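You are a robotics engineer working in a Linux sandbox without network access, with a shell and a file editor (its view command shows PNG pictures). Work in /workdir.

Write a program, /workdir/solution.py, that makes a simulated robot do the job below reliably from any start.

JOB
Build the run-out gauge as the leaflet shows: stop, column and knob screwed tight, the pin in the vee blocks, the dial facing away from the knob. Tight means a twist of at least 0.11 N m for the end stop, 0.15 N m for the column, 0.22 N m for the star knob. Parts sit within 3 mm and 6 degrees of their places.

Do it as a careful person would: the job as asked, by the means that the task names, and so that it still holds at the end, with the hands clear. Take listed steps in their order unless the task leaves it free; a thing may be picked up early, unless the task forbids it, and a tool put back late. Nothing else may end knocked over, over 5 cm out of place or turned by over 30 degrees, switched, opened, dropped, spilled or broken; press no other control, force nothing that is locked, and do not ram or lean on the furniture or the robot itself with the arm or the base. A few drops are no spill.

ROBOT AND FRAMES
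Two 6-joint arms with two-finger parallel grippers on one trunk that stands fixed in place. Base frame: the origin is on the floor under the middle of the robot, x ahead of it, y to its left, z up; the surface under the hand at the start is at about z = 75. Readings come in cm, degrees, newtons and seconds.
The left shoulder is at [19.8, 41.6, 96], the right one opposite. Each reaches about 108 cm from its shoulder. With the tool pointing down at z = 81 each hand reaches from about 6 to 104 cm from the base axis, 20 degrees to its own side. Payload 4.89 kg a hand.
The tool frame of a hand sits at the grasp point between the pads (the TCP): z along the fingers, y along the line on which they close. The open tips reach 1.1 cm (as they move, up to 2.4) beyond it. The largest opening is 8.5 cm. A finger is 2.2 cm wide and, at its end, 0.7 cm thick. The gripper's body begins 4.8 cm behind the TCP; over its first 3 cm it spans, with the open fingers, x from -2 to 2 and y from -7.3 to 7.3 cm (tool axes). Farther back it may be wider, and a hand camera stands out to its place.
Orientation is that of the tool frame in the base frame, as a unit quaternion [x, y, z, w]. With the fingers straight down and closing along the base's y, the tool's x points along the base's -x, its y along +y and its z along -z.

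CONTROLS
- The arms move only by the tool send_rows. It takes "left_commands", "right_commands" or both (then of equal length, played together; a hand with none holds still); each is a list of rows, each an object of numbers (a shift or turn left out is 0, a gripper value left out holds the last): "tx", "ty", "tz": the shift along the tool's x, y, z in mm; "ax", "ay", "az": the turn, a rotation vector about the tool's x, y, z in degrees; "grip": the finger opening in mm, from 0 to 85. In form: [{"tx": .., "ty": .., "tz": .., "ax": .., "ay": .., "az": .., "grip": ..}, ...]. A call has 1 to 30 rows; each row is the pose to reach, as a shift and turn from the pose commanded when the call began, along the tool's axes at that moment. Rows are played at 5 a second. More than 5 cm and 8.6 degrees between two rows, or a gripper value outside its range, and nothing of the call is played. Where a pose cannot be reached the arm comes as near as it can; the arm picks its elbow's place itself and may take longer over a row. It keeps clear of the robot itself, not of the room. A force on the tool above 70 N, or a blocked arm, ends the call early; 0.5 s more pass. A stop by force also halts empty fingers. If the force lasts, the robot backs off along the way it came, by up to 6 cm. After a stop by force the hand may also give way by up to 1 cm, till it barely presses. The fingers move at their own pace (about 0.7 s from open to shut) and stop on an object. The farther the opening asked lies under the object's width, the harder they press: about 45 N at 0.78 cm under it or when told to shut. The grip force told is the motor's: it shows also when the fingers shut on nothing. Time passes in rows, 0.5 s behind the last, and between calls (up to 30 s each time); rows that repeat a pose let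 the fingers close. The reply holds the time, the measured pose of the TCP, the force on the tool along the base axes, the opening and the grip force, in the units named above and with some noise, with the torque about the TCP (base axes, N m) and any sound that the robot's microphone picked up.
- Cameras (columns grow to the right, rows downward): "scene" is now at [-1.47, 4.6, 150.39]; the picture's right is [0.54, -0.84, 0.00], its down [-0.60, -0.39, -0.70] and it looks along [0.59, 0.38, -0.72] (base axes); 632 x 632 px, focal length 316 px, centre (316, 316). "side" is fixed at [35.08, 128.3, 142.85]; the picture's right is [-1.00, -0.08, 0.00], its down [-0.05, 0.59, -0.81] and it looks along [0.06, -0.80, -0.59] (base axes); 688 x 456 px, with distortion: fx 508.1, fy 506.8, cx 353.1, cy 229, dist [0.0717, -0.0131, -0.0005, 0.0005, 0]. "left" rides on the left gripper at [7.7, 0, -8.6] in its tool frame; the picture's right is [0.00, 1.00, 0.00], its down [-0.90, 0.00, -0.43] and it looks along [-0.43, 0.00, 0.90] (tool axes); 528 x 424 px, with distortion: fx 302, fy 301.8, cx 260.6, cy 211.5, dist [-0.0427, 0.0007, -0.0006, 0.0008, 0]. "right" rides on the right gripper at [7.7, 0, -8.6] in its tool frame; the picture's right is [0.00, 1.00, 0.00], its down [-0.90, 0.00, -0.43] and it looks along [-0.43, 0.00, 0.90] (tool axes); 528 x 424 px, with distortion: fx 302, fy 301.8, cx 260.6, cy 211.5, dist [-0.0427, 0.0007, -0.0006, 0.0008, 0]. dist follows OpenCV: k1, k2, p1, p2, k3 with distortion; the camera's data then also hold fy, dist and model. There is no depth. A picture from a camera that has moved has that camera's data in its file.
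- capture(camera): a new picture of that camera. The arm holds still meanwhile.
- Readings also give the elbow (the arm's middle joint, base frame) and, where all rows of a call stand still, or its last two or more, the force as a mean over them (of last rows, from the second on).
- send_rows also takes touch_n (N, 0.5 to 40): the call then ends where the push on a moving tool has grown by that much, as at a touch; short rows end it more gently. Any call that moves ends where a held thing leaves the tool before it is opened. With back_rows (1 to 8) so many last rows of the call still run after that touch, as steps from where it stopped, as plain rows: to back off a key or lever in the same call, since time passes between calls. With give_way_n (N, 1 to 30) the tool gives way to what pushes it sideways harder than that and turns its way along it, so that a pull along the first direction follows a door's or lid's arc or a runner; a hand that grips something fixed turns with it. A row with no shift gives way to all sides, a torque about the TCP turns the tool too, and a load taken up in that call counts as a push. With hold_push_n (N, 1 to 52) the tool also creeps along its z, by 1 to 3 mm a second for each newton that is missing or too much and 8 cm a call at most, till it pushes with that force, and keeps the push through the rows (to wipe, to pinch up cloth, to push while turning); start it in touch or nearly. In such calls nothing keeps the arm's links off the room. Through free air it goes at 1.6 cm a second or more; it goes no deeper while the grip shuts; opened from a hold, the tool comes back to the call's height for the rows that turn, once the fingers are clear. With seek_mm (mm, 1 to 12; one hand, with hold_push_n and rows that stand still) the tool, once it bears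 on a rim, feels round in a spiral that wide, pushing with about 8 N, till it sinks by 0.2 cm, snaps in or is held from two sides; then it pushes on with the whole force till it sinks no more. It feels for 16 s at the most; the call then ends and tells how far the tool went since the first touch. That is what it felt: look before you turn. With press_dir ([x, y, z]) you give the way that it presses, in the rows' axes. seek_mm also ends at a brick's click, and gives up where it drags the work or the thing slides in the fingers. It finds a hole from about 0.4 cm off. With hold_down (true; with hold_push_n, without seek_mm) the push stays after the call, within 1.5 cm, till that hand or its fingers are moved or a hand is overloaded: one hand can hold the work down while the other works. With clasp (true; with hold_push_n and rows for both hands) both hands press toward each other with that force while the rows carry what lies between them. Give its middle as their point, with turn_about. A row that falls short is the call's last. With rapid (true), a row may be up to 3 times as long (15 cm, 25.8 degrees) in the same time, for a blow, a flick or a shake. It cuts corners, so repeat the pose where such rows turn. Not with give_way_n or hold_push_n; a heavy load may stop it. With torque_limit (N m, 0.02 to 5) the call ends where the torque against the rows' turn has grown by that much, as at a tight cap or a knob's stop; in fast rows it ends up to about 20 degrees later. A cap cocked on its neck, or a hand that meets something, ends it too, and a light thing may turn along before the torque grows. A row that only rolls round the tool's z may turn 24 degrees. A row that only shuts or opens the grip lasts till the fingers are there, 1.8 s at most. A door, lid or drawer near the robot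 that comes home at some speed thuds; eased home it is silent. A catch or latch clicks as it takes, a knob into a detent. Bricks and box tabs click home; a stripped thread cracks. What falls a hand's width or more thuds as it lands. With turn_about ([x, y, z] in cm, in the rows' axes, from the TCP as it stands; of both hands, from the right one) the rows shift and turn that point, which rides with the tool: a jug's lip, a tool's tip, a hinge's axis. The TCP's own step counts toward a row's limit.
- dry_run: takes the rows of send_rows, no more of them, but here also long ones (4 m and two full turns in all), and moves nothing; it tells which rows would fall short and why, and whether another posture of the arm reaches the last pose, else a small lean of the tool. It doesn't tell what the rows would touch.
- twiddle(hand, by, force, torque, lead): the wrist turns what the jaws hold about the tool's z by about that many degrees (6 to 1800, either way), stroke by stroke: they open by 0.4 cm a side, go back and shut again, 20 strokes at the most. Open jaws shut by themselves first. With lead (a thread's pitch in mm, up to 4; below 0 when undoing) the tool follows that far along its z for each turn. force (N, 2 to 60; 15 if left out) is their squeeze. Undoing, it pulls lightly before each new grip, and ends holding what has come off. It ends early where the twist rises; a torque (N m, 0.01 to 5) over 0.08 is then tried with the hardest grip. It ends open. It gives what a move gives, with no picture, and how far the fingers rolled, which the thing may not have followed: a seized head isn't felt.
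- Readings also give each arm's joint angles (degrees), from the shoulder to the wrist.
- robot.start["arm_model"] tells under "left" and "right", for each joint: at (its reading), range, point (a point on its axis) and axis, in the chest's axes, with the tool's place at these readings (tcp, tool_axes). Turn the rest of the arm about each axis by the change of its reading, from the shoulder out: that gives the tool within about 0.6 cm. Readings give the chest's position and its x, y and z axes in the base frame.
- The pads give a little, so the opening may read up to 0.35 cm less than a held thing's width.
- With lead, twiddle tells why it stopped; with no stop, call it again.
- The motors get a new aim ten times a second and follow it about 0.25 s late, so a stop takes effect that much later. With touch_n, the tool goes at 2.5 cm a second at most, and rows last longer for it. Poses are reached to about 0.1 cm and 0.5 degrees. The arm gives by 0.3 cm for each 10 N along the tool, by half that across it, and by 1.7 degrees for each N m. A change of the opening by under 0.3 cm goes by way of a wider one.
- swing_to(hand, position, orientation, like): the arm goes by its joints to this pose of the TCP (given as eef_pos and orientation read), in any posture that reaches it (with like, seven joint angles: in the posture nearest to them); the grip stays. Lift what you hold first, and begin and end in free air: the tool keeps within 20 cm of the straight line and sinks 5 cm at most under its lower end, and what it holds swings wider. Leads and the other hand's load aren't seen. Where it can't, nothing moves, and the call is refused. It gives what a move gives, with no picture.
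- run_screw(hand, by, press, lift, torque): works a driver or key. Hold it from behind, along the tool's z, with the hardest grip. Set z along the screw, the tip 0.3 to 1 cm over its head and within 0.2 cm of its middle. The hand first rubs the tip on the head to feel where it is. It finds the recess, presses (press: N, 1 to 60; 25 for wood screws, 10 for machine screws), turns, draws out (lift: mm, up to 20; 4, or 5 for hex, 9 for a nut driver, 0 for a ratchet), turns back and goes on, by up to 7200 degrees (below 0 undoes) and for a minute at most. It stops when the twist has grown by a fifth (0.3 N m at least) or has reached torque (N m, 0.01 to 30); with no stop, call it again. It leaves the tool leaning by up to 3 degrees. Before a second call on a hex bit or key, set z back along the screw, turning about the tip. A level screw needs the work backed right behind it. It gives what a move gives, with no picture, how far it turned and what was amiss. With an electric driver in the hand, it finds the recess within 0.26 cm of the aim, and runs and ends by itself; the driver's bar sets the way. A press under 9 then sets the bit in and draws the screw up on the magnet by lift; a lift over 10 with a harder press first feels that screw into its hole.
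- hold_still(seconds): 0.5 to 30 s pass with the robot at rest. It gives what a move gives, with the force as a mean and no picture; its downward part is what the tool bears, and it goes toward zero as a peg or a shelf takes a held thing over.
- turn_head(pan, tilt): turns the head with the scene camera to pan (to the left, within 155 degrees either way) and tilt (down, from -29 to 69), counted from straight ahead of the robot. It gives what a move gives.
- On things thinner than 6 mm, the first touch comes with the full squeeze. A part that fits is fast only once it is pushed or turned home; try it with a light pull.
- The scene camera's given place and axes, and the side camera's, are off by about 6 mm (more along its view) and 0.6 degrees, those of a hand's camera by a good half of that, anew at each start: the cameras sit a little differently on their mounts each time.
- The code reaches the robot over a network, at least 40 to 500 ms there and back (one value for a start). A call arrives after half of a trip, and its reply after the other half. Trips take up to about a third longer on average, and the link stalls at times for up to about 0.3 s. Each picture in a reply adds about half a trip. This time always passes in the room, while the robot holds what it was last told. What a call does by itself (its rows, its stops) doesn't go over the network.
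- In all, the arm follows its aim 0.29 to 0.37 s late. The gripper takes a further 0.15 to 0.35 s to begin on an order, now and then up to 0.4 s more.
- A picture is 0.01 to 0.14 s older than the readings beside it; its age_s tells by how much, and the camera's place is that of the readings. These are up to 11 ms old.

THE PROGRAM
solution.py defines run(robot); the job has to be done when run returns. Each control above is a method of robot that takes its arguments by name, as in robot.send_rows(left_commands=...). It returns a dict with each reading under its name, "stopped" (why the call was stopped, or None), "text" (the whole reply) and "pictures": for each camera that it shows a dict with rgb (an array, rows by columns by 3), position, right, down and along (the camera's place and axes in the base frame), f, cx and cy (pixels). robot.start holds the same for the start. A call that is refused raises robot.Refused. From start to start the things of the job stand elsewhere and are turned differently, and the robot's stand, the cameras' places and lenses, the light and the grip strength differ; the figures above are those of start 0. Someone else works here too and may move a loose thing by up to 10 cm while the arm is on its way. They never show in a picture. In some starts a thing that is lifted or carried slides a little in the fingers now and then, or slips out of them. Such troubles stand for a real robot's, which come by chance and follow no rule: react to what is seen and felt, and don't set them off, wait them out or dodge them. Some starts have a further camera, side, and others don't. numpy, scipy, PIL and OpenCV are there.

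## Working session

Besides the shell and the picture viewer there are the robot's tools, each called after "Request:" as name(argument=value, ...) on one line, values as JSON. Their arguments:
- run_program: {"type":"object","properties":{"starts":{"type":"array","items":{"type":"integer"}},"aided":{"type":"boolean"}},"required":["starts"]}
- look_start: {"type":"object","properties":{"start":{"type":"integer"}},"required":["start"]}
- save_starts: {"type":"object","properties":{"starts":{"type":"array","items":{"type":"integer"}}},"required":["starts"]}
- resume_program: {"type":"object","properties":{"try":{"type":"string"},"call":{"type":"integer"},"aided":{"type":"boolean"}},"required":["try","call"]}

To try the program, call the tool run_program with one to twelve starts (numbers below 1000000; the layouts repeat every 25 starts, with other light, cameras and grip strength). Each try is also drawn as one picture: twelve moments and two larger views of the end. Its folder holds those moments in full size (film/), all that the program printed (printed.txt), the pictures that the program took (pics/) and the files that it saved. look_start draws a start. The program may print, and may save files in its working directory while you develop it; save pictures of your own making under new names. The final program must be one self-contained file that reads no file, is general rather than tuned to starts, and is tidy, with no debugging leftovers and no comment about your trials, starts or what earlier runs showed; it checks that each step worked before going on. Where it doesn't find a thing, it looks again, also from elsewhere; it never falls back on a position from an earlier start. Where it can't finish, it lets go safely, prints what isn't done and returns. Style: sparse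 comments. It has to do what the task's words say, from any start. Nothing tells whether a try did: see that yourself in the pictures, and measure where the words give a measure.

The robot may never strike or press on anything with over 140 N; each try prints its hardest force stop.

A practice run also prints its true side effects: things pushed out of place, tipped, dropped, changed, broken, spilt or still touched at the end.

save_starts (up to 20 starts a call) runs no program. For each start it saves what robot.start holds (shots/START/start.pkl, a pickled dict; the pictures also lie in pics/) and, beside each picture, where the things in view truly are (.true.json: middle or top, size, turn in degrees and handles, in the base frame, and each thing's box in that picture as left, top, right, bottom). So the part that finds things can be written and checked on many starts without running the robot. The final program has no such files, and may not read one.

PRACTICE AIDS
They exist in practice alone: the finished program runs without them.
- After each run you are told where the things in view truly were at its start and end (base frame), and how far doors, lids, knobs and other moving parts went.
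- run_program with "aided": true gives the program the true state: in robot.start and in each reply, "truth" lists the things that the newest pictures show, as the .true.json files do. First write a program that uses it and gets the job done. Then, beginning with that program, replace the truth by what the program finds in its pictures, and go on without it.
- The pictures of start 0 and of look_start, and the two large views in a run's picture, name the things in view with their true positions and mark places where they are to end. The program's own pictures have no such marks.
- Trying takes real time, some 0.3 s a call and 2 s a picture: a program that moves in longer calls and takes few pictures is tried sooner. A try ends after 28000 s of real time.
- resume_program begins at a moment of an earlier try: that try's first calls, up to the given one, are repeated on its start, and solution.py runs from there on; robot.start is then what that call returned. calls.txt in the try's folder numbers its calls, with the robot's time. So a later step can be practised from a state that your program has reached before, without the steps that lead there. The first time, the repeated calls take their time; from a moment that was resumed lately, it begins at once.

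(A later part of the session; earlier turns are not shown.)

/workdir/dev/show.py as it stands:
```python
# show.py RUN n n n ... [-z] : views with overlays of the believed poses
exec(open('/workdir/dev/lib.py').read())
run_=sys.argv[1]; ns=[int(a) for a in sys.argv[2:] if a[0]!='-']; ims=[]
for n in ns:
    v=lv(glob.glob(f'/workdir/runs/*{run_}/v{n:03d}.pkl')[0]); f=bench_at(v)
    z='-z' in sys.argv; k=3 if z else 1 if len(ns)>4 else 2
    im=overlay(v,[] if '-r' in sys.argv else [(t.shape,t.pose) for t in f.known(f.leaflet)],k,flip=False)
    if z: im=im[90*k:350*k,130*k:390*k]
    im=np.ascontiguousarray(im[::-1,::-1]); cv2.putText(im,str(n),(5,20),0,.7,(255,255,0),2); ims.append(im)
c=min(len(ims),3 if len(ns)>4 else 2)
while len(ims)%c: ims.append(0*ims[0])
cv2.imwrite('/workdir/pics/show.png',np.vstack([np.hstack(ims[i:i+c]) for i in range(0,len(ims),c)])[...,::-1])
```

Request:
run_program(starts=[0,2,3,8,9,17,21,24], aided=true)

```text
start 0: the program ran to its end; ended at 1510 s after 607 calls; force stops 0; side effects: none; picture: runs/017_start0/film.png
truly, at the start (base frame, cm): gauge base middle [46.0, 48.6, 76.8], turned 65.0 degrees; vee block middle [35.5, 67.7, 77.1], turned 8.0 degrees; vee block middle [25.9, 65.8, 77.1], turned 16.0 degrees; setting pin middle [40.2, 76.3, 75.6], turned 8.0 degrees; guide rod middle [51.8, 28.9, 79.6], turned -79.0 degrees; thick spacer middle [29.5, 52.4, 75.7], turned 40.0 degrees; thin spacer middle [61.1, 11.8, 75.5], turned -73.0 degrees; gauge arm middle [53.5, 76.4, 75.6], turned 150.0 degrees; washer middle [52.7, 24.2, 80.4], turned -79.0 degrees; stem bush middle [68.5, 9.0, 76.0], turned 22.0 degrees; dial indicator middle [47.9, 8.0, 75.8], turned -77.0 degrees; end stop middle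 [31.0, 68.9, 77.1], turned 72.0 degrees; column middle [30.8, 31.6, 79.1], turned 16.0 degrees; star knob middle [42.8, 30.2, 76.3], turned -166.0 degrees; parts holder middle [52.8, 23.5, 77.6], turned -79.0 degrees
truly, at the end (base frame, cm): gauge base middle [46.0, 48.6, 76.8], turned 65.0 degrees; vee block middle [51.1, 48.1, 78.4], turned 65.0 degrees; vee block middle [49.6, 45.0, 78.4], turned -115.0 degrees; setting pin middle [50.3, 46.6, 80.5], turned 155.0 degrees; guide rod middle [40.5, 51.2, 80.5], turned -59.0 degrees; thick spacer middle [44.4, 49.3, 81.3], turned 17.0 degrees; thin spacer middle [44.4, 49.3, 82.5], turned -35.0 degrees; gauge arm middle [45.5, 48.9, 83.6], turned 65.0 degrees; washer middle [44.4, 49.4, 84.4], turned -37.0 degrees; stem bush middle [50.3, 46.6, 84.0], turned 63.0 degrees; dial indicator middle [50.3, 46.5, 85.7], turned 64.0 degrees; end stop middle [48.8, 43.4, 79.6], turned 48.0 degrees; column middle [44.4, 49.3, 81.7], turned 51.0 degrees; star knob middle [44.4, 49.3, 85.9], turned 170.0 degrees
Not done: washer

start 2: the program ran to its end; ended at 2565 s after 806 calls; force stops 1, the hardest at 70 N; side effects: none; picture: runs/017_start2/film.png
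truly, at the start (base frame, cm): gauge base middle [75.0, 9.2, 76.8], turned 65.0 degrees; vee block middle [68.7, 25.3, 77.1], turned -64.0 degrees; vee block middle [78.3, 38.1, 77.1], turned -20.0 degrees; setting pin middle [82.8, 29.9, 75.6], turned -63.0 degrees; guide rod middle [55.8, -15.0, 79.6], turned -124.0 degrees; thick spacer middle [49.3, 3.3, 75.7], turned 60.0 degrees; thin spacer middle [39.7, 7.1, 75.5], turned -100.0 degrees; gauge arm middle [91.6, 21.2, 75.6], turned 92.0 degrees; washer middle [53.1, -19.0, 80.4], turned -124.0 degrees; stem bush middle [59.0, 6.2, 76.0], turned 32.0 degrees; dial indicator middle [61.4, -2.2, 75.8], turned -90.0 degrees; end stop middle [61.1, 30.1, 77.1], turned -58.0 degrees; column middle [60.4, 22.2, 79.1], turned -31.0 degrees; star knob middle [64.8, -11.3, 76.3], turned -59.0 degrees; parts holder middle [52.7, -19.6, 77.6], turned -124.0 degrees; leaflet middle [92.8, -10.8, 88.3], turned -122.0 degrees
truly, at the end (base frame, cm): gauge base middle [75.0, 9.2, 76.8], turned 65.0 degrees; vee block middle [80.1, 8.7, 78.4], turned -116.0 degrees; vee block middle [78.7, 5.7, 78.4], turned -116.0 degrees; setting pin middle [79.5, 7.3, 80.5], turned 154.0 degrees; guide rod middle [69.6, 11.8, 80.5], turned -104.0 degrees; thick spacer middle [73.5, 9.9, 81.3], turned 68.0 degrees; thin spacer middle [73.5, 10.0, 82.5], turned -83.0 degrees; gauge arm middle [74.5, 9.5, 83.6], turned 64.0 degrees; washer middle [73.5, 10.0, 84.4], turned -102.0 degrees; stem bush middle [79.3, 7.0, 84.0], turned 59.0 degrees; dial indicator middle [79.3, 7.0, 85.7], turned -26.0 degrees; end stop middle [77.9, 4.0, 79.6], turned -85.0 degrees; column middle [73.5, 10.0, 81.7], turned -41.0 degrees; star knob middle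 [73.5, 10.0, 85.9], turned -74.0 degrees
Not done: dial indicator

start 3: the program ran to its end; ended at 1443 s after 504 calls; force stops 0; side effects: none; picture: runs/017_start3/film.png
truly, at the start (base frame, cm): gauge base middle [77.5, -2.0, 76.8], turned 127.0 degrees; vee block middle [73.1, 14.2, 77.1], turned -71.0 degrees; vee block middle [80.4, 16.9, 77.1], turned -27.0 degrees; setting pin middle [86.5, 16.3, 75.6], turned -68.0 degrees; guide rod middle [69.1, -26.8, 79.6], turned -126.0 degrees; thick spacer middle [60.9, -5.5, 75.7], turned 125.0 degrees; thin spacer middle [53.7, -22.1, 75.5], turned -38.0 degrees; gauge arm middle [98.9, 10.5, 75.6], turned -45.0 degrees; washer middle [66.3, -30.6, 80.4], turned -126.0 degrees; stem bush middle [40.8, -18.8, 76.0], turned 99.0 degrees; dial indicator middle [66.8, -13.3, 75.8], turned 74.0 degrees; end stop middle [102.6, 6.5, 77.1], turned -151.0 degrees; column middle [61.0, 3.8, 79.1], turned 104.0 degrees; star knob middle [54.3, -10.0, 76.3], turned 110.0 degrees; parts holder middle [65.8, -31.2, 77.6], turned -126.0 degrees
truly, at the end (base frame, cm): gauge base middle [77.5, -2.0, 76.8], turned 127.0 degrees; vee block middle [82.3, -0.4, 78.4], turned -53.0 degrees; vee block middle [80.3, 2.3, 78.4], turned -53.0 degrees; setting pin middle [81.2, 1.1, 80.5], turned -143.0 degrees; guide rod middle [72.7, -5.6, 80.6], turned -98.0 degrees; thick spacer middle [76.1, -3.0, 81.3], turned 149.0 degrees; thin spacer middle [76.1, -3.0, 82.5], turned -18.0 degrees; gauge arm middle [77.0, -2.3, 83.6], turned 128.0 degrees; washer middle [76.1, -3.0, 84.4], turned 174.0 degrees; stem bush middle [81.3, 1.0, 84.0], turned 100.0 degrees; dial indicator middle [81.3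, 0.9, 85.7], turned 127.0 degrees; end stop middle [83.4, -1.9, 79.6], turned -146.0 degrees; column middle [76.1, -3.0, 81.7], turned 129.0 degrees; star knob middle [76.1, -3.0, 85.9], turned 65.0 degrees
The gauge is built.

start 8: the program ran to its end; ended at 2654 s after 732 calls; force stops 0; side effects: none; picture: runs/017_start8/film.png
truly, at the start (base frame, cm): gauge base middle [53.5, 45.6, 76.8], turned 93.0 degrees; vee block middle [52.8, 69.8, 77.1], turned 9.0 degrees; vee block middle [43.2, 69.7, 77.1], turned 15.0 degrees; setting pin middle [41.4, 58.9, 75.6], turned 16.0 degrees; guide rod middle [52.3, 14.7, 79.6], turned -88.0 degrees; thick spacer middle [41.3, 36.8, 75.7], turned -146.0 degrees; thin spacer middle [40.2, 47.7, 75.5], turned 89.0 degrees; gauge arm middle [56.5, 81.1, 75.6], turned -92.0 degrees; washer middle [52.4, 9.9, 80.4], turned -88.0 degrees; stem bush middle [45.4, 1.0, 76.0], turned 85.0 degrees; dial indicator middle [72.1, 18.0, 76.1], turned -56.0 degrees; end stop middle [56.9, 58.9, 77.1], turned -164.0 degrees; column middle [62.2, 60.4, 79.1], turned -146.0 degrees; star knob middle [57.8, 25.1, 76.3], turned -5.0 degrees; parts holder middle [52.5, 9.2, 77.6], turned -88.0 degrees; outer plate middle [61.0, 97.4, 77.0], turned 0.0 degrees
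truly, at the end (base frame, cm): gauge base middle [53.5, 45.6, 76.8], turned 93.0 degrees; vee block middle [58.2, 47.5, 78.4], turned 93.0 degrees; vee block middle [58.4, 44.1, 78.4], turned -87.0 degrees; setting pin middle [58.3, 46.1, 80.5], turned -177.0 degrees; guide rod middle [47.5, 45.3, 80.5], turned -54.0 degrees; thick spacer middle [51.8, 45.5, 81.3], turned -127.0 degrees; thin spacer middle [51.8, 45.5, 82.5], turned 75.0 degrees; gauge arm middle [52.9, 45.6, 83.6], turned 93.0 degrees; washer middle [51.8, 45.5, 84.4], turned -39.0 degrees; stem bush middle [58.3, 45.9, 84.0], turned 133.0 degrees; dial indicator middle [73.5, 19.8, 76.1], turned -23.0 degrees; end stop middle [58.5, 42.3, 79.6], turned -175.0 degrees; column middle [51.8, 45.5, 81.7], turned -132.0 degrees; star knob middle [51.8, 45.5, 85.9], turned -32.0 degrees
Not done: dial indicator

start 9: the program ran to its end; ended at 1367 s after 462 calls; force stops 0; side effects: none; picture: runs/017_start9/film.png
truly, at the start (base frame, cm): gauge base middle [71.3, 0.6, 76.8], turned 46.0 degrees; vee block middle [71.2, 26.6, 77.1], turned -58.0 degrees; vee block middle [76.5, 38.7, 77.1], turned -21.0 degrees; setting pin middle [93.7, 27.3, 75.6], turned -19.0 degrees; guide rod middle [65.8, -15.7, 79.6], turned -168.0 degrees; thick spacer middle [54.6, 3.5, 75.7], turned 143.0 degrees; thin spacer middle [53.9, -2.3, 75.5], turned -149.0 degrees; gauge arm middle [98.8, 14.2, 75.6], turned 22.0 degrees; washer middle [61.2, -16.7, 80.4], turned -168.0 degrees; stem bush middle [54.9, 10.8, 76.0], turned 122.0 degrees; dial indicator middle [39.1, -2.8, 75.8], turned -4.0 degrees; end stop middle [99.0, 32.2, 77.1], turned 134.0 degrees; column middle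 [87.6, 18.6, 79.1], turned 95.0 degrees; star knob middle [44.6, -9.2, 76.3], turned 59.0 degrees; parts holder middle [60.5, -16.9, 77.6], turned -168.0 degrees; leaflet middle [90.9, -18.9, 88.3], turned -141.0 degrees
truly, at the end (base frame, cm): gauge base middle [71.3, 0.6, 76.8], turned 46.0 degrees; vee block middle [75.9, -1.5, 78.4], turned -134.0 degrees; vee block middle [73.5, -3.9, 78.4], turned 45.0 degrees; setting pin middle [74.8, -2.7, 80.5], turned -46.0 degrees; guide rod middle [67.0, 4.8, 80.5], turned -165.0 degrees; thick spacer middle [70.0, 1.8, 81.3], turned 148.0 degrees; thin spacer middle [70.1, 1.8, 82.5], turned -133.0 degrees; gauge arm middle [70.8, 1.0, 83.6], turned 45.0 degrees; washer middle [70.1, 1.8, 84.4], turned -136.0 degrees; stem bush middle [74.7, -2.8, 84.0], turned 106.0 degrees; dial indicator middle [74.7, -2.8, 85.7], turned 45.0 degrees; end stop middle [72.3, -5.2, 79.6], turned -11.0 degrees; column middle [70.1, 1.8, 81.7], turned 75.0 degrees; star knob middle [70.1, 1.8, 85.9], turned 19.0 degrees
The gauge is built.

start 17: the program ran to its end; ended at 1378 s after 472 calls; force stops 0; side effects: none; picture: runs/017_start17/film.png
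truly, at the start (base frame, cm): gauge base middle [75.4, 1.2, 76.8], turned -147.0 degrees; vee block middle [79.3, 24.4, 77.1], turned -49.0 degrees; vee block middle [87.9, 27.5, 77.1], turned -29.0 degrees; setting pin middle [73.4, 18.3, 75.6], turned -58.0 degrees; guide rod middle [54.4, -23.2, 79.6], turned -125.0 degrees; thick spacer middle [70.0, -16.3, 75.7], turned 38.0 degrees; thin spacer middle [49.5, -14.0, 75.5], turned -46.0 degrees; gauge arm middle [96.7, 12.4, 75.6], turned 82.0 degrees; washer middle [51.6, -27.1, 80.4], turned -125.0 degrees; stem bush middle [64.4, -18.6, 76.0], turned -39.0 degrees; dial indicator middle [55.4, -3.8, 75.8], turned 138.0 degrees; end stop middle [59.2, 10.7, 77.1], turned -37.0 degrees; column middle [63.7, 12.9, 79.1], turned -40.0 degrees; star knob middle [49.1, 0.8, 76.3], turned -124.0 degrees; parts holder middle [51.2, -27.7, 77.6], turned -125.0 degrees; leaflet middle [88.5, -24.0, 88.3], turned -128.0 degrees
truly, at the end (base frame, cm): gauge base middle [75.4, 1.2, 76.8], turned -147.0 degrees; vee block middle [71.4, 4.3, 78.4], turned -147.0 degrees; vee block middle [74.3, 6.1, 78.4], turned 33.0 degrees; setting pin middle [72.8, 5.2, 80.5], turned 123.0 degrees; guide rod middle [78.7, -3.8, 80.6], turned -114.0 degrees; thick spacer middle [76.3, -0.2, 81.3], turned 62.0 degrees; thin spacer middle [76.4, -0.2, 82.5], turned -40.0 degrees; gauge arm middle [75.8, 0.7, 83.6], turned -146.0 degrees; washer middle [76.3, -0.2, 84.4], turned -100.0 degrees; stem bush middle [72.8, 5.1, 84.0], turned -26.0 degrees; dial indicator middle [72.8, 5.1, 85.7], turned -148.0 degrees; end stop middle [75.8, 7.1, 79.6], turned -43.0 degrees; column middle [76.4, -0.2, 81.7], turned -55.0 degrees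; star knob middle [76.4, -0.2, 85.9], turned -160.0 degrees
The gauge is built.

start 21: the program ran to its end; ended at 1347 s after 507 calls; force stops 0; side effects: none; picture: runs/017_start21/film.png
truly, at the start (base frame, cm): gauge base middle [81.7, -5.9, 76.8], turned -143.0 degrees; vee block middle [86.7, 9.3, 77.1], turned -15.0 degrees; vee block middle [83.8, 29.1, 77.1], turned -37.0 degrees; setting pin middle [94.3, 24.4, 75.6], turned -72.0 degrees; guide rod middle [63.8, -10.9, 79.6], turned -114.0 degrees; thick spacer middle [82.0, 15.9, 75.7], turned 76.0 degrees; thin spacer middle [47.6, -9.2, 75.5], turned -59.0 degrees; gauge arm middle [98.5, 6.3, 75.6], turned -8.0 degrees; washer middle [61.9, -15.3, 80.4], turned -114.0 degrees; stem bush middle [66.7, -27.2, 76.0], turned 20.0 degrees; dial indicator middle [42.7, -20.3, 75.8], turned 33.0 degrees; end stop middle [67.5, 4.3, 77.1], turned 167.0 degrees; column middle [59.9, -2.1, 79.1], turned -39.0 degrees; star knob middle [64.0, 9.5, 76.3], turned 149.0 degrees; parts holder middle [61.6, -15.9, 77.6], turned -114.0 degrees
truly, at the end (base frame, cm): gauge base middle [81.7, -5.9, 76.8], turned -143.0 degrees; vee block middle [77.5, -3.1, 78.4], turned 37.0 degrees; vee block middle [80.2, -1.1, 78.4], turned -143.0 degrees; setting pin middle [78.7, -2.2, 80.5], turned 127.0 degrees; guide rod middle [85.3, -10.7, 80.5], turned -112.0 degrees; thick spacer middle [82.7, -7.3, 81.3], turned 119.0 degrees; thin spacer middle [82.7, -7.3, 82.5], turned -66.0 degrees; gauge arm middle [96.7, -9.9, 75.6], turned -45.0 degrees; washer middle [61.9, -15.3, 80.4], turned -114.0 degrees; stem bush middle [66.7, -27.2, 76.0], turned 20.0 degrees; dial indicator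 middle [42.7, -20.3, 75.8], turned 33.0 degrees; end stop middle [81.6, 0.0, 79.6], turned 157.0 degrees; column middle [82.7, -7.3, 81.7], turned -24.0 degrees; star knob middle [64.0, 9.5, 76.3], turned 149.0 degrees
Not done: gauge arm, washer, star knob, stem bush, dial indicator

start 24: the program ran to its end; ended at 958 s after 292 calls; force stops 0; side effects: none; picture: runs/017_start24/film.png
truly, at the start (base frame, cm): gauge base middle [75.3, -22.1, 76.8], turned 51.0 degrees; vee block middle [82.4, 18.1, 77.1], turned -70.0 degrees; vee block middle [98.9, 10.0, 77.1], turned -44.0 degrees; setting pin middle [80.3, 4.4, 75.6], turned -29.0 degrees; guide rod middle [56.1, -21.9, 79.6], turned -125.0 degrees; thick spacer middle [70.6, -34.3, 75.7], turned -6.0 degrees; thin spacer middle [49.8, -41.2, 75.5], turned -84.0 degrees; gauge arm middle [89.3, -4.9, 75.6], turned -84.0 degrees; washer middle [53.4, -25.8, 80.4], turned -125.0 degrees; stem bush middle [58.0, -40.3, 76.0], turned 173.0 degrees; dial indicator middle [51.7, -14.1, 75.8], turned 148.0 degrees; end stop middle [56.4, -4.7, 77.1], turned -130.0 degrees; column middle [96.9, 20.1, 79.1], turned 117.0 degrees; star knob middle [63.4, 4.4, 76.3], turned 99.0 degrees; parts holder middle [53.0, -26.4, 77.6], turned -125.0 degrees
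truly, at the end (base frame, cm): gauge base middle [75.3, -22.1, 76.8], turned 51.0 degrees; vee block middle [80.1, -23.8, 78.4], turned -129.0 degrees; vee block middle [78.0, -26.5, 78.4], turned -129.0 degrees; setting pin middle [80.3, 4.4, 75.6], turned -29.0 degrees; guide rod middle [70.6, -18.4, 80.5], turned -112.0 degrees; thick spacer middle [70.6, -34.3, 75.7], turned -6.0 degrees; thin spacer middle [49.8, -41.2, 75.5], turned -84.0 degrees; gauge arm middle [89.3, -4.9, 75.6], turned -84.0 degrees; washer middle [53.3, -25.8, 80.4], turned -125.0 degrees; stem bush middle [58.0, -40.3, 76.0], turned 173.0 degrees; dial indicator middle [51.7, -14.1, 75.8], turned 148.0 degrees; end stop middle [76.9, -27.9, 79.6], turned -143.0 degrees; column middle [74.0, -21.1, 81.7], turned 66.0 degrees; star knob middle [63.4, 4.4, 76.3], turned 99.0 degrees; leaflet middle [98.5, -32.2, 88.3], turned -130.0 degrees
Not done: setting pin, thick spacer, thin spacer, gauge arm, washer, star knob, stem bush, dial indicator
```

```bash
cd /workdir; for s in 0 2 3 8 9 17 21 24; do echo == $s; grep ">>>" runs/017_start$s/log.txt | grep -v "is in place" | cut -c1-150 | head -24; tail -1 runs/017_start$s/log.txt; done
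```

```text
== 0
 456   1300 >>> The washer needs another go.
 606   1504 >>> Stopped: the washer could not be found.
 607   1510 >>> Not done: washer
 607   1510 END cpu 248
== 2
 389   1180 >>> With the stem bush: the grasp failed.
 401   1218 >>> With the stem bush: stopped in row 17 (right hand): the force on the tool passed its limit at 70 N (the readings are from after the st
 457   1332 >>> With the stem bush: no grasp could be settled on.
 483   1396 >>> With the stem bush: no grasp could be settled on.
 508   1454 >>> With the stem bush: the grasp failed.
 588   1682 >>> With the dial indicator: it is no longer where it was.
 804   2545 >>> Stopped: the dial indicator could not be found.
 806   2565 >>> Not done: dial indicator
 806   2565 END cpu 874
== 3
 375   1002 >>> With the washer: stopped in row 14 (right hand): the held thing left the tool; the commanded pose is now the measured one.
 504   1443 >>> The gauge is built.
 504   1443 END cpu 209
== 8
 461   1467 >>> With the dial indicator: it is no longer where it was.
 731   2636 >>> Stopped: the dial indicator could not be found.
 732   2654 >>> Not done: dial indicator
 732   2654 END cpu 1027
== 9
 462   1367 >>> The gauge is built.
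 462   1367 END cpu 199
== 17
 236    668 >>> With the thick spacer: the grasp failed.
 472   1378 >>> The gauge is built.
 472   1378 END cpu 178
== 21
 505   1331 >>> With the gauge arm: there is no room to work on it.
 505   1331 >>> Stopped: the gauge arm could not be found.
 507   1347 >>> Not done: gauge arm, washer, star knob, stem bush, dial indicator
 507   1347 END cpu 246
== 24
 292    957 >>> With the setting pin: the fingers met something.
 292    957 >>> With the setting pin: the right arm cannot be parked.
 292    957 >>> With the setting pin: the right arm cannot be parked.
 292    957 >>> With the setting pin: the right arm cannot be parked.
 292    957 >>> With the setting pin: the right arm cannot be parked.
 292    957 >>> With the setting pin: the right arm cannot be parked.
 292    957 >>> With the setting pin: the right arm cannot be parked.
 292    957 >>> With the setting pin: the right arm cannot be parked.
 292    957 >>> With the setting pin: the right arm cannot be parked.
 292    957 >>> Stopped: the setting pin could not be found.
 292    957 >>> Stopped: the right arm cannot be parked.
 292    957 >>> Not done: setting pin, thick spacer, thin spacer, gauge arm, washer, star knob, stem bush, dial indicator
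 292    957 END cpu 1333
```

```bash
cd /workdir && awk '/==== PART dial/{f=1} f' runs/017_start0/log.txt | cut -c1-240 | head -60
```

```text
 404   1193 ==== PART dial indicator (49.52 8.38 75.00 y-84.9 t0.0) seat (49.70 46.94 87.39 y64.7 t90.0) cpu 193
 404   1193   plan left grip 1 tilt 45 (50.22 8.06 77.47 y155.1 t135.0) seat (50.77 47.32 87.39 y-25.3 t90.0)
 407   1203   view 77 left (54.51 6.02 82.50 y154.9 t135.0)
 407   1203   nearby dial indicator r 1.2 score 0.44 0.44 (49.52 8.38 75.00 y-84.9 t0.0) -> (49.55 8.36 75.00 y-76.7 t0.0) TRUE c[47.9, 8.0, 75.8] z[75.0, 76.6] y-77 t90 d[1.65 0.36 0.  ]
 407   1203   plan left grip 1 tilt 30 (49.83 8.51 77.59 y-151.7 t150.0) seat (50.57 47.38 87.39 y-10.3 t90.0)
 410   1211   view 78 left (52.83 10.14 83.65 y-152.0 t150.1)
 410   1211   nearby dial indicator r 1.2 score 0.57 0.57 (49.55 8.36 75.00 y-76.7 t0.0) -> (49.53 8.36 75.00 y-77.0 t0.0) TRUE c[47.9, 8.0, 75.8] z[75.0, 76.6] y-77 t90 d[1.63 0.36 0.  ]
 410   1211   plan left grip 1 tilt 30 (49.81 8.50 77.59 y-152.0 t150.0) seat (50.57 47.38 87.39 y-10.3 t90.0)
 412   1219     send_rows {'touch_n': 8} |  | pos [50.0, 8.62, 78.0] F [0.1, -0.4, 0.4] M [0.04, 0.02, 0.0] gap 5.83
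 416   1225   took dial indicator gap 4.36 F [ 0.1 -0.3  0. ] grip 44.7
 420   1234   view 79 left (49.98 44.83 93.84 y-76.4 t118.7)
 420   1234   load [0. 0. 0.] turn 1.0 gap 4.36 score 0.42 TRUE c[50.4, 46.6, 91.9] z[87.3, 96.4] y-10 t0 d[-0.02 -0.01  1.64]
 420   1234   base score 0.07 exposure 0.11 True
 420   1234   mate (50.42 46.60 82.99 y34.7 t0.0) -> (50.45 46.49 82.99 y34.7 t0.0) TRUE c[50.4, 46.6, 84.0] z[83.0, 85.0] y55 t0 d[ 0.05 -0.11 -0.01]
 423   1242     send_rows {'touch_n': 3.5} | row 18 (left): TOUCH | pos [50.0, 44.73, 89.93] F [-0.3, -0.3, -0.1] M [-0.01, 0.0, 0.02] gap 4.36
 423   1242   lowered (50.54 47.28 89.62 y-10.3 t90.1) short 2.22
 424   1245     send_rows {'hold_push_n': 8, 'press_dir': [0.84, 0.23, 0.49]} |  | pos [50.01, 44.79, 87.7] F [0.4, 0.3, 8.6] M [0.16, -0.05, 0.01] gap 4.36
 424   1245   felt -0.01
 424   1245   inserted (50.54 47.34 87.40 y-10.2 t90.2) seat (49.73 46.83 87.39 y64.7 t90.0)
 428   1251   view 80 left (48.17 38.97 94.57 y-78.5 t119.3)
 428   1251   confirm dial indicator [80] score 0.49 (50.54 47.34 87.39 y-10.3 t90.0) -> (50.54 47.29 87.39 y-10.0 t90.0) TRUE c[50.4, 46.6, 85.7] z[81.2, 90.3] y-10 t0 d[ 0.01 -0.1   1.69]
 428   1251   stroke left tilt 0 (50.40 46.55 89.91 y169.7 t180.0) -> (49.57 46.82 87.39 y64.7 t90.0)
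 431   1257   view 81 left (50.37 46.49 96.90 y170.2 t179.7)
 431   1257   confirm dial indicator [81] score 0.52 (50.54 47.34 87.39 y-10.3 t90.0) -> (50.46 47.28 87.39 y-10.1 t90.0) TRUE c[50.4, 46.6, 85.7] z[81.2, 90.3] y-10 t0 d[-0.08 -0.1   1.69]
 431   1257   stroke left tilt 0 (50.32 46.50 89.91 y169.9 t180.0) -> (49.57 46.82 87.39 y64.7 t90.0)
 433   1263     send_rows {'touch_n': 8} |  | pos [50.29, 46.52, 90.36] F [-0.3, 1.1, 0.7] M [-0.04, 0.01, -0.03] gap 3.0
 438   1269   took dial indicator gap 1.61 F [ 0.   1.6 -0.4] grip 44.5
 444   1280   view 82 left (50.28 46.55 96.88 y-115.7 t179.4)
 444   1280   confirm dial indicator [82] score 0.57 (49.59 46.82 87.39 y64.7 t90.0) -> (49.60 46.80 87.39 y64.2 t90.0) TRUE c[50.3, 46.5, 85.7] z[81.2, 90.3] y64 t0 d[ 0.03 -0.05  1.69]
 444   1280 >>> The dial indicator is in place.
 444   1280 ==== REVIEW
 447   1287   view 83 left (46.00 54.18 93.85 y98.5 t152.5)
 450   1291   view 84 left (41.15 50.37 93.88 y158.6 t152.3)
 453   1295   view 85 left (41.97 44.27 93.92 y-141.6 t152.3)
 456   1300   view 86 left (47.76 42.03 93.87 y-81.6 t152.6)
 456   1300   base (45.96 48.53 74.99 y64.7 t0.0) -> (45.97 48.53 74.99 y64.8 t0.0)
 456   1300   confirm end stop [83, 84, 85, 86] score 0.65 (48.84 43.36 77.49 y64.8 t0.0) -> (48.82 43.35 77.49 y64.8 t0.0) TRUE c[48.8, 43.4, 79.6] z[77.5, 81.7] y48 t0 d[ 0.02 -0.05 -0.01]
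 456   1300   confirm column [83, 84, 85, 86] score 0.25 (44.43 49.25 77.49 y64.8 t0.0) -> (44.44 49.25 77.49 y52.8 t0.0) TRUE c[44.4, 49.3, 81.7] z[77.5, 85.8] y51 t0 d[ 0.04 -0.05 -0.06]
 456   1300   confirm guide rod [83, 84, 85, 86] score 0.55 (40.44 51.08 76.29 y-55.2 t0.0) -> (40.55 51.11 76.29 y-56.2 t0.0) TRUE c[40.5, 51.2, 80.5] z[76.3, 84.8] y-59 t0 d[ 0.05 -0.09  0.04]
 456   1300   confirm vee block [83, 84, 85, 86] score 0.21 (51.14 47.99 76.29 y-115.2 t0.0) -> (51.06 48.05 76.29 y-115.5 t0.0) TRUE c[51.1, 48.1, 78.4] z[76.3, 80.5] y65 t0 d[-0.04 -0.05 -0.01]
 456   1300   confirm setting pin [83, 84, 85, 86] score 0.39 (50.34 46.58 80.54 y64.8 t90.0) -> (50.33 46.50 80.54 y65.5 t90.0) TRUE c[50.3, 46.6, 80.5] z[79.9, 81.2] y155 t90 d[ 0.03 -0.1   0.04]
 456   1300   confirm gauge arm [83, 84, 85, 86] score 0.61 (45.42 48.79 82.99 y64.8 t0.0) -> (45.48 48.79 82.99 y65.4 t0.0) TRUE c[45.5, 48.9, 83.6] z[83.0, 84.2] y65 t0 d[-0.02 -0.11 -0.01]
 456   1300   confirm washer [83, 84, 85, 86] score 0.07 (44.50 49.38 84.19 y-40.2 t0.0) -> None TRUE c[44.4, 49.4, 84.4] z[84.2, 84.6] y-37 t0 d[ 0.1  -0.02 -0.01]
 456   1300   confirm star knob [83, 84, 85, 86] score 0.29 (44.43 49.25 84.59 y64.8 t0.0) -> (44.43 49.24 84.59 y50.0 t0.0) TRUE c[44.4, 49.3, 85.9] z[84.5, 87.2] y170 t0 d[ 0.03 -0.06  0.04]
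 456   1300   confirm stem bush [83, 84, 85, 86] score 0.42 (50.31 46.48 82.99 y64.8 t0.0) -> (50.35 46.51 82.99 y64.5 t0.0) TRUE c[50.3, 46.6, 84.0] z[83.0, 85.0] y63 t0 d[ 0.05 -0.09 -0.01]
 456   1300   confirm dial indicator [83, 84, 85, 86] score 0.39 (49.61 46.82 87.39 y64.8 t90.0) -> (49.61 46.83 87.39 y64.8 t90.0) TRUE c[50.3, 46.5, 85.7] z[81.2, 90.3] y64 t0 d[ 0.03 -0.01  1.69]
 456   1300 >>> The washer needs another go.
 456   1300   review False (np.float64(-0.028673842250583448), array([-0.02, -0.  ,  0.  ]), np.float64(0.17341681351148092))
 456   1300 ==== PART washer (44.50 49.38 84.19 y-40.2 t0.0) seat (44.43 49.25 84.19 y64.8 t0.0) cpu 216
 459   1310   view 87 left (43.57 48.52 93.17 y-128.8 t177.1)
 462   1314   view 88 left (43.26 50.18 93.12 y151.2 t177.2)
 462   1314   sweep washer [87, 88] ['0.12 (41.95 56.91 77.50 y-0.8 t0.0)', '0.09 (49.51 39.84 77.50 y-0.2 t0.0)', '0.09 (36.74 45.85 77.50 y-2.1 t0.0)']
 462   1314   over_seat washer 0.04 (44.44 49.27 84.29 y64.3 t0.0)
 462   1314   inspect washer [44.5  49.38 84.19] False (44.50 49.38 84.19 y-40.2 t0.0)
 465   1319   view 89 left (40.59 48.21 96.82 y-170.1 t174.8)
 465   1319   sweep washer [89] ['0.14 (36.58 46.14 77.50 y1.6 t0.0)', '0.14 (41.75 57.10 77.50 y0.8 t0.0)', '0.06 (49.51 39.85 77.50 y-1.3 t0.0)']
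 468   1322   view 90 left (44.66 50.05 96.84 y-168.3 t174.2)
 468   1322   sweep washer [90] ['0.13 (36.74 46.01 77.50 y-0.1 t0.0)', '0.10 (41.91 57.08 77.50 y-1.7 t0.0)', '0.10 (49.58 39.90 77.50 y-0.5 t0.0)']
 471   1325   view 91 left (38.79 51.81 96.85 y-163.1 t174.5)
 471   1325   sweep washer [91] ['0.12 (36.40 46.24 77.50 y-1.2 t0.0)', '0.11 (41.18 57.36 77.50 y-0.2 t0.0)', '0.10 (84.51 82.20 75.00 y-0.0 t0.0)']
```

```bash
cd /workdir && awk '/==== PART setting pin/{f=1} f' runs/017_start24/log.txt | cut -c1-240 | head -24; grep FOUND runs/017_start24/log.txt
```

```text
 258    838 ==== PART setting pin (89.10 -51.35 75.90 y-40.3 t90.0) seat (79.10 -25.00 80.55 y51.2 t90.0) cpu 147
 258    838   stroke right tilt 30 (88.28 -51.82 77.80 y-150.0 t150.0) -> (81.10 -51.35 75.90 y-40.3 t90.0)
 261    852   view 55 right (85.42 -53.55 83.97 y-149.9 t149.8)
 261    852   nearby setting pin r 1.2 score 0.24 0.24 (89.10 -51.35 75.90 y-40.3 t90.0) -> (89.87 -52.33 75.90 y139.4 t90.0) TRUE c[80.3, 4.4, 75.6] z[75.0, 76.2] y-29 t90 d[  9.57 -56.73   0.3 ]
 261    852   nearby setting pin r 3.662214450449026 score 0.24 0.24 (89.10 -51.35 75.90 y-40.3 t90.0) -> (92.55 -52.32 75.90 y-130.5 t90.0) TRUE c[80.3, 4.4, 75.6] z[75.0, 76.2] y-29 t90 d[ 12.25 -56.72   0.3 ]
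 261    852   stroke right tilt 30 (89.04 -52.81 77.80 y-150.0 t150.0) -> (81.87 -52.33 75.90 y139.4 t90.0)
 263    863     send_rows {'touch_n': 8} |  | pos [88.68, -52.99, 78.42] F [0.1, 0.0, 0.0] M [0.04, 0.03, 0.01] gap 6.19
 266    872     send_rows {'touch_n': 10} |  | pos [80.92, -52.85, 77.75] F [0.1, -0.3, 0.1] M [-0.01, -0.04, 0.0] gap 0.03
 271    879   view 56 right (79.17 -54.05 87.44 y-147.8 t167.8)
 274    884   view 57 right (78.45 -51.11 92.67 y162.3 t177.2)
 274    884   sweep setting pin [56, 57] ['0.21 (79.69 -43.58 75.60 y138.6 t90.0)']
 274    884   inspect setting pin [ 81.87 -52.33  75.9 ] False (81.87 -52.33 75.90 y139.4 t90.0)
 277    889   view 58 right (77.76 -52.04 94.33 y172.3 t174.7)
 277    889   sweep setting pin [58] ['0.32 (92.82 -52.09 75.90 y49.4 t90.0)', '0.30 (92.83 -52.08 75.90 y-130.6 t90.0)']
 280    895   view 59 right (85.14 -57.02 90.77 y-146.9 t157.5)
 283    901   view 60 right (82.19 -48.82 98.41 y163.4 t167.1)
 283    901   sweep setting pin [59, 60] ['0.30 (94.36 -47.87 75.90 y-37.2 t90.0)', '0.25 (97.65 -45.46 75.90 y49.7 t90.0)', '0.24 (97.65 -45.45 75.90 y-130.3 t90.0)']
 283    901   inspect setting pin [ 92.82 -52.09  75.9 ] True (94.36 -47.87 75.90 y142.8 t90.0)
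 283    901   stroke right tilt 45 (93.64 -48.59 77.70 y45.0 t135.0) -> (87.43 -51.87 75.90 y142.8 t90.0)
 286    928   view 61 right (90.11 -52.23 82.62 y44.8 t135.3)
 286    928   nearby setting pin r 1.2 score 0.23 0.23 (94.36 -47.87 75.90 y142.8 t90.0) -> (94.94 -46.62 75.90 y-27.5 t90.0) TRUE c[80.3, 4.4, 75.6] z[75.0, 76.2] y-29 t90 d[ 14.64 -51.02   0.3 ]
 286    928   nearby setting pin r 3.662214450449026 score 0.38 0.38 (94.36 -47.87 75.90 y142.8 t90.0) -> (94.51 -46.38 75.90 y-44.8 t90.0) TRUE c[80.3, 4.4, 75.6] z[75.0, 76.2] y-29 t90 d[ 14.21 -50.78   0.3 ]
 286    928   stroke right tilt 45 (94.00 -46.89 77.70 y45.0 t135.0) -> (87.58 -50.38 75.90 y-44.8 t90.0)
 289    943   view 62 right (90.52 -50.44 82.85 y45.1 t134.7)
  79    186 FOUND base (75.34 -22.12 75.05 y51.3 t0.0)
  79    186 FOUND parts holder (52.97 -26.36 75.00 y-125.0 t0.0)
  79    186 FOUND leaflet (98.81 -32.71 75.00 y-130.6 t0.0)
  79    186 FOUND end stop (56.47 -4.69 75.00 y-3.0 t0.0)
  79    186 FOUND column (96.92 20.17 75.00 y-2.7 t0.0)
  79    186 FOUND guide rod (56.12 -21.85 75.40 y-125.0 t0.0)
  79    186 FOUND vee block (98.92 10.03 75.00 y135.9 t0.0)
  79    186 FOUND vee block (82.49 18.15 75.00 y110.0 t0.0)
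  79    186 FOUND setting pin (89.10 -51.35 75.90 y-40.3 t90.0)
  79    186 FOUND thick spacer (70.61 -34.25 75.00 y-1.7 t0.0)
  79    186 FOUND thin spacer (49.86 -41.25 75.00 y0.1 t0.0)
  79    186 FOUND gauge arm (89.37 -4.83 75.00 y-83.9 t0.0)
  79    186 FOUND washer (53.37 -25.78 80.20 y-125.0 t0.0)
  79    186 FOUND star knob (63.44 4.39 75.00 y39.3 t0.0)
  79    186 FOUND stem bush (58.01 -40.28 75.00 y1.0 t0.0)
  79    186 FOUND dial indicator (50.84 -15.45 75.00 y149.0 t0.0)
```

```bash
cd /workdir && python3 dev/show.py 017_start24 55 59 61 62; cat dev/t_parts.py; awk '/==== PART setting pin/{f=1} f' runs/017_start24/log.txt | cut -c1-240 | sed -n 25,40p
```

```text
exec(open('/workdir/dev/lib.py').read())
import re
for d in sys.argv[1:]:
    d='/workdir/runs/'+d; s=int(d.split('start')[1]); TL=truth(s%25)
    txt=open(d+'/log.txt').read(); n=len(re.findall(r'  view \d+',txt[:txt.index('FOUND')]))
    m=re.findall(r'  view (\d+)',txt[:txt.index('CAL')]); ncal=int(m[-1])
    vs=[lv(d+'/v%03d.pkl'%k) for k in list(range(1,7))+list(range(ncal-7,ncal+1))]
    last=lv(d+'/v%03d.pkl'%(n+1)); f=bench_at(last)
    side=re.search(r'CAL (\w+)',txt)[1]; k=next(int(a) for a in re.findall(r'  view (\d+) '+side,txt) if int(a)>ncal)
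    mount=pickle.load(open(d+'/v%03d.pkl'%k,'rb'))[3]
    for v in vs: v.remount(mount)
    for p in f.parts:
        if p.home is None: p.pose=None
    t=time.process_time(); f.find_parts(vs); out=[]
    for p in f.parts:
        if p.pose is None: out.append(p.name+':None'); continue
        c=[t for t in TL if t['name'].endswith(p.name)]
        if not c: continue
        tt=min(c,key=lambda t:norm(tpose(t)[:2,3]-p.pose[:2,3])); e=norm(tpose(tt)[:2,3]-p.pose[:2,3])
        if e>.25: out.append('%s %.1f'%(p.name,e))
    print(d[-11:],'%.0fs'%(time.process_time()-t),out,flush=True)
 289    943   nearby setting pin r 1.2 score 0.38 0.38 (94.51 -46.38 75.90 y-44.8 t90.0) -> (94.52 -46.38 75.90 y139.1 t90.0) TRUE c[80.3, 4.4, 75.6] z[75.0, 76.2] y-29 t90 d[ 14.22 -50.78   0.3 ]
 289    943   nearby setting pin r 3.662214450449026 score 0.38 0.38 (94.51 -46.38 75.90 y-44.8 t90.0) -> (94.52 -46.38 75.90 y139.1 t90.0) TRUE c[80.3, 4.4, 75.6] z[75.0, 76.2] y-29 t90 d[ 14.22 -50.78   0.3 ]
 289    943   stroke right tilt 45 (94.37 -46.65 77.69 y60.0 t135.0) -> (87.59 -50.38 75.90 y-40.9 t90.0)
 291    954     send_rows {'touch_n': 8} | row 13 (right): TOUCH | pos [94.09, -47.15, 78.21] F [-0.9, -0.6, 0.4] M [-0.01, 0.06, -0.04] gap 6.21
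 292    957 >>> With the setting pin: the fingers met something.
 292    957   sweep setting pin [] []
 292    957   inspect setting pin [ 94.52 -46.38  75.9 ] False (94.52 -46.38 75.90 y-40.9 t90.0)
 292    957 >>> With the setting pin: the right arm cannot be parked.
 292    957   sweep setting pin [] []
 292    957   inspect setting pin [ 94.52 -46.38  75.9 ] False (94.52 -46.38 75.90 y-40.9 t90.0)
 292    957 >>> With the setting pin: the right arm cannot be parked.
 292    957   sweep setting pin [] []
 292    957   inspect setting pin [ 94.52 -46.38  75.9 ] False (94.52 -46.38 75.90 y-40.9 t90.0)
 292    957 >>> With the setting pin: the right arm cannot be parked.
 292    957   sweep setting pin [] []
 292    957   inspect setting pin [ 94.52 -46.38  75.9 ] False (94.52 -46.38 75.90 y-40.9 t90.0)
```

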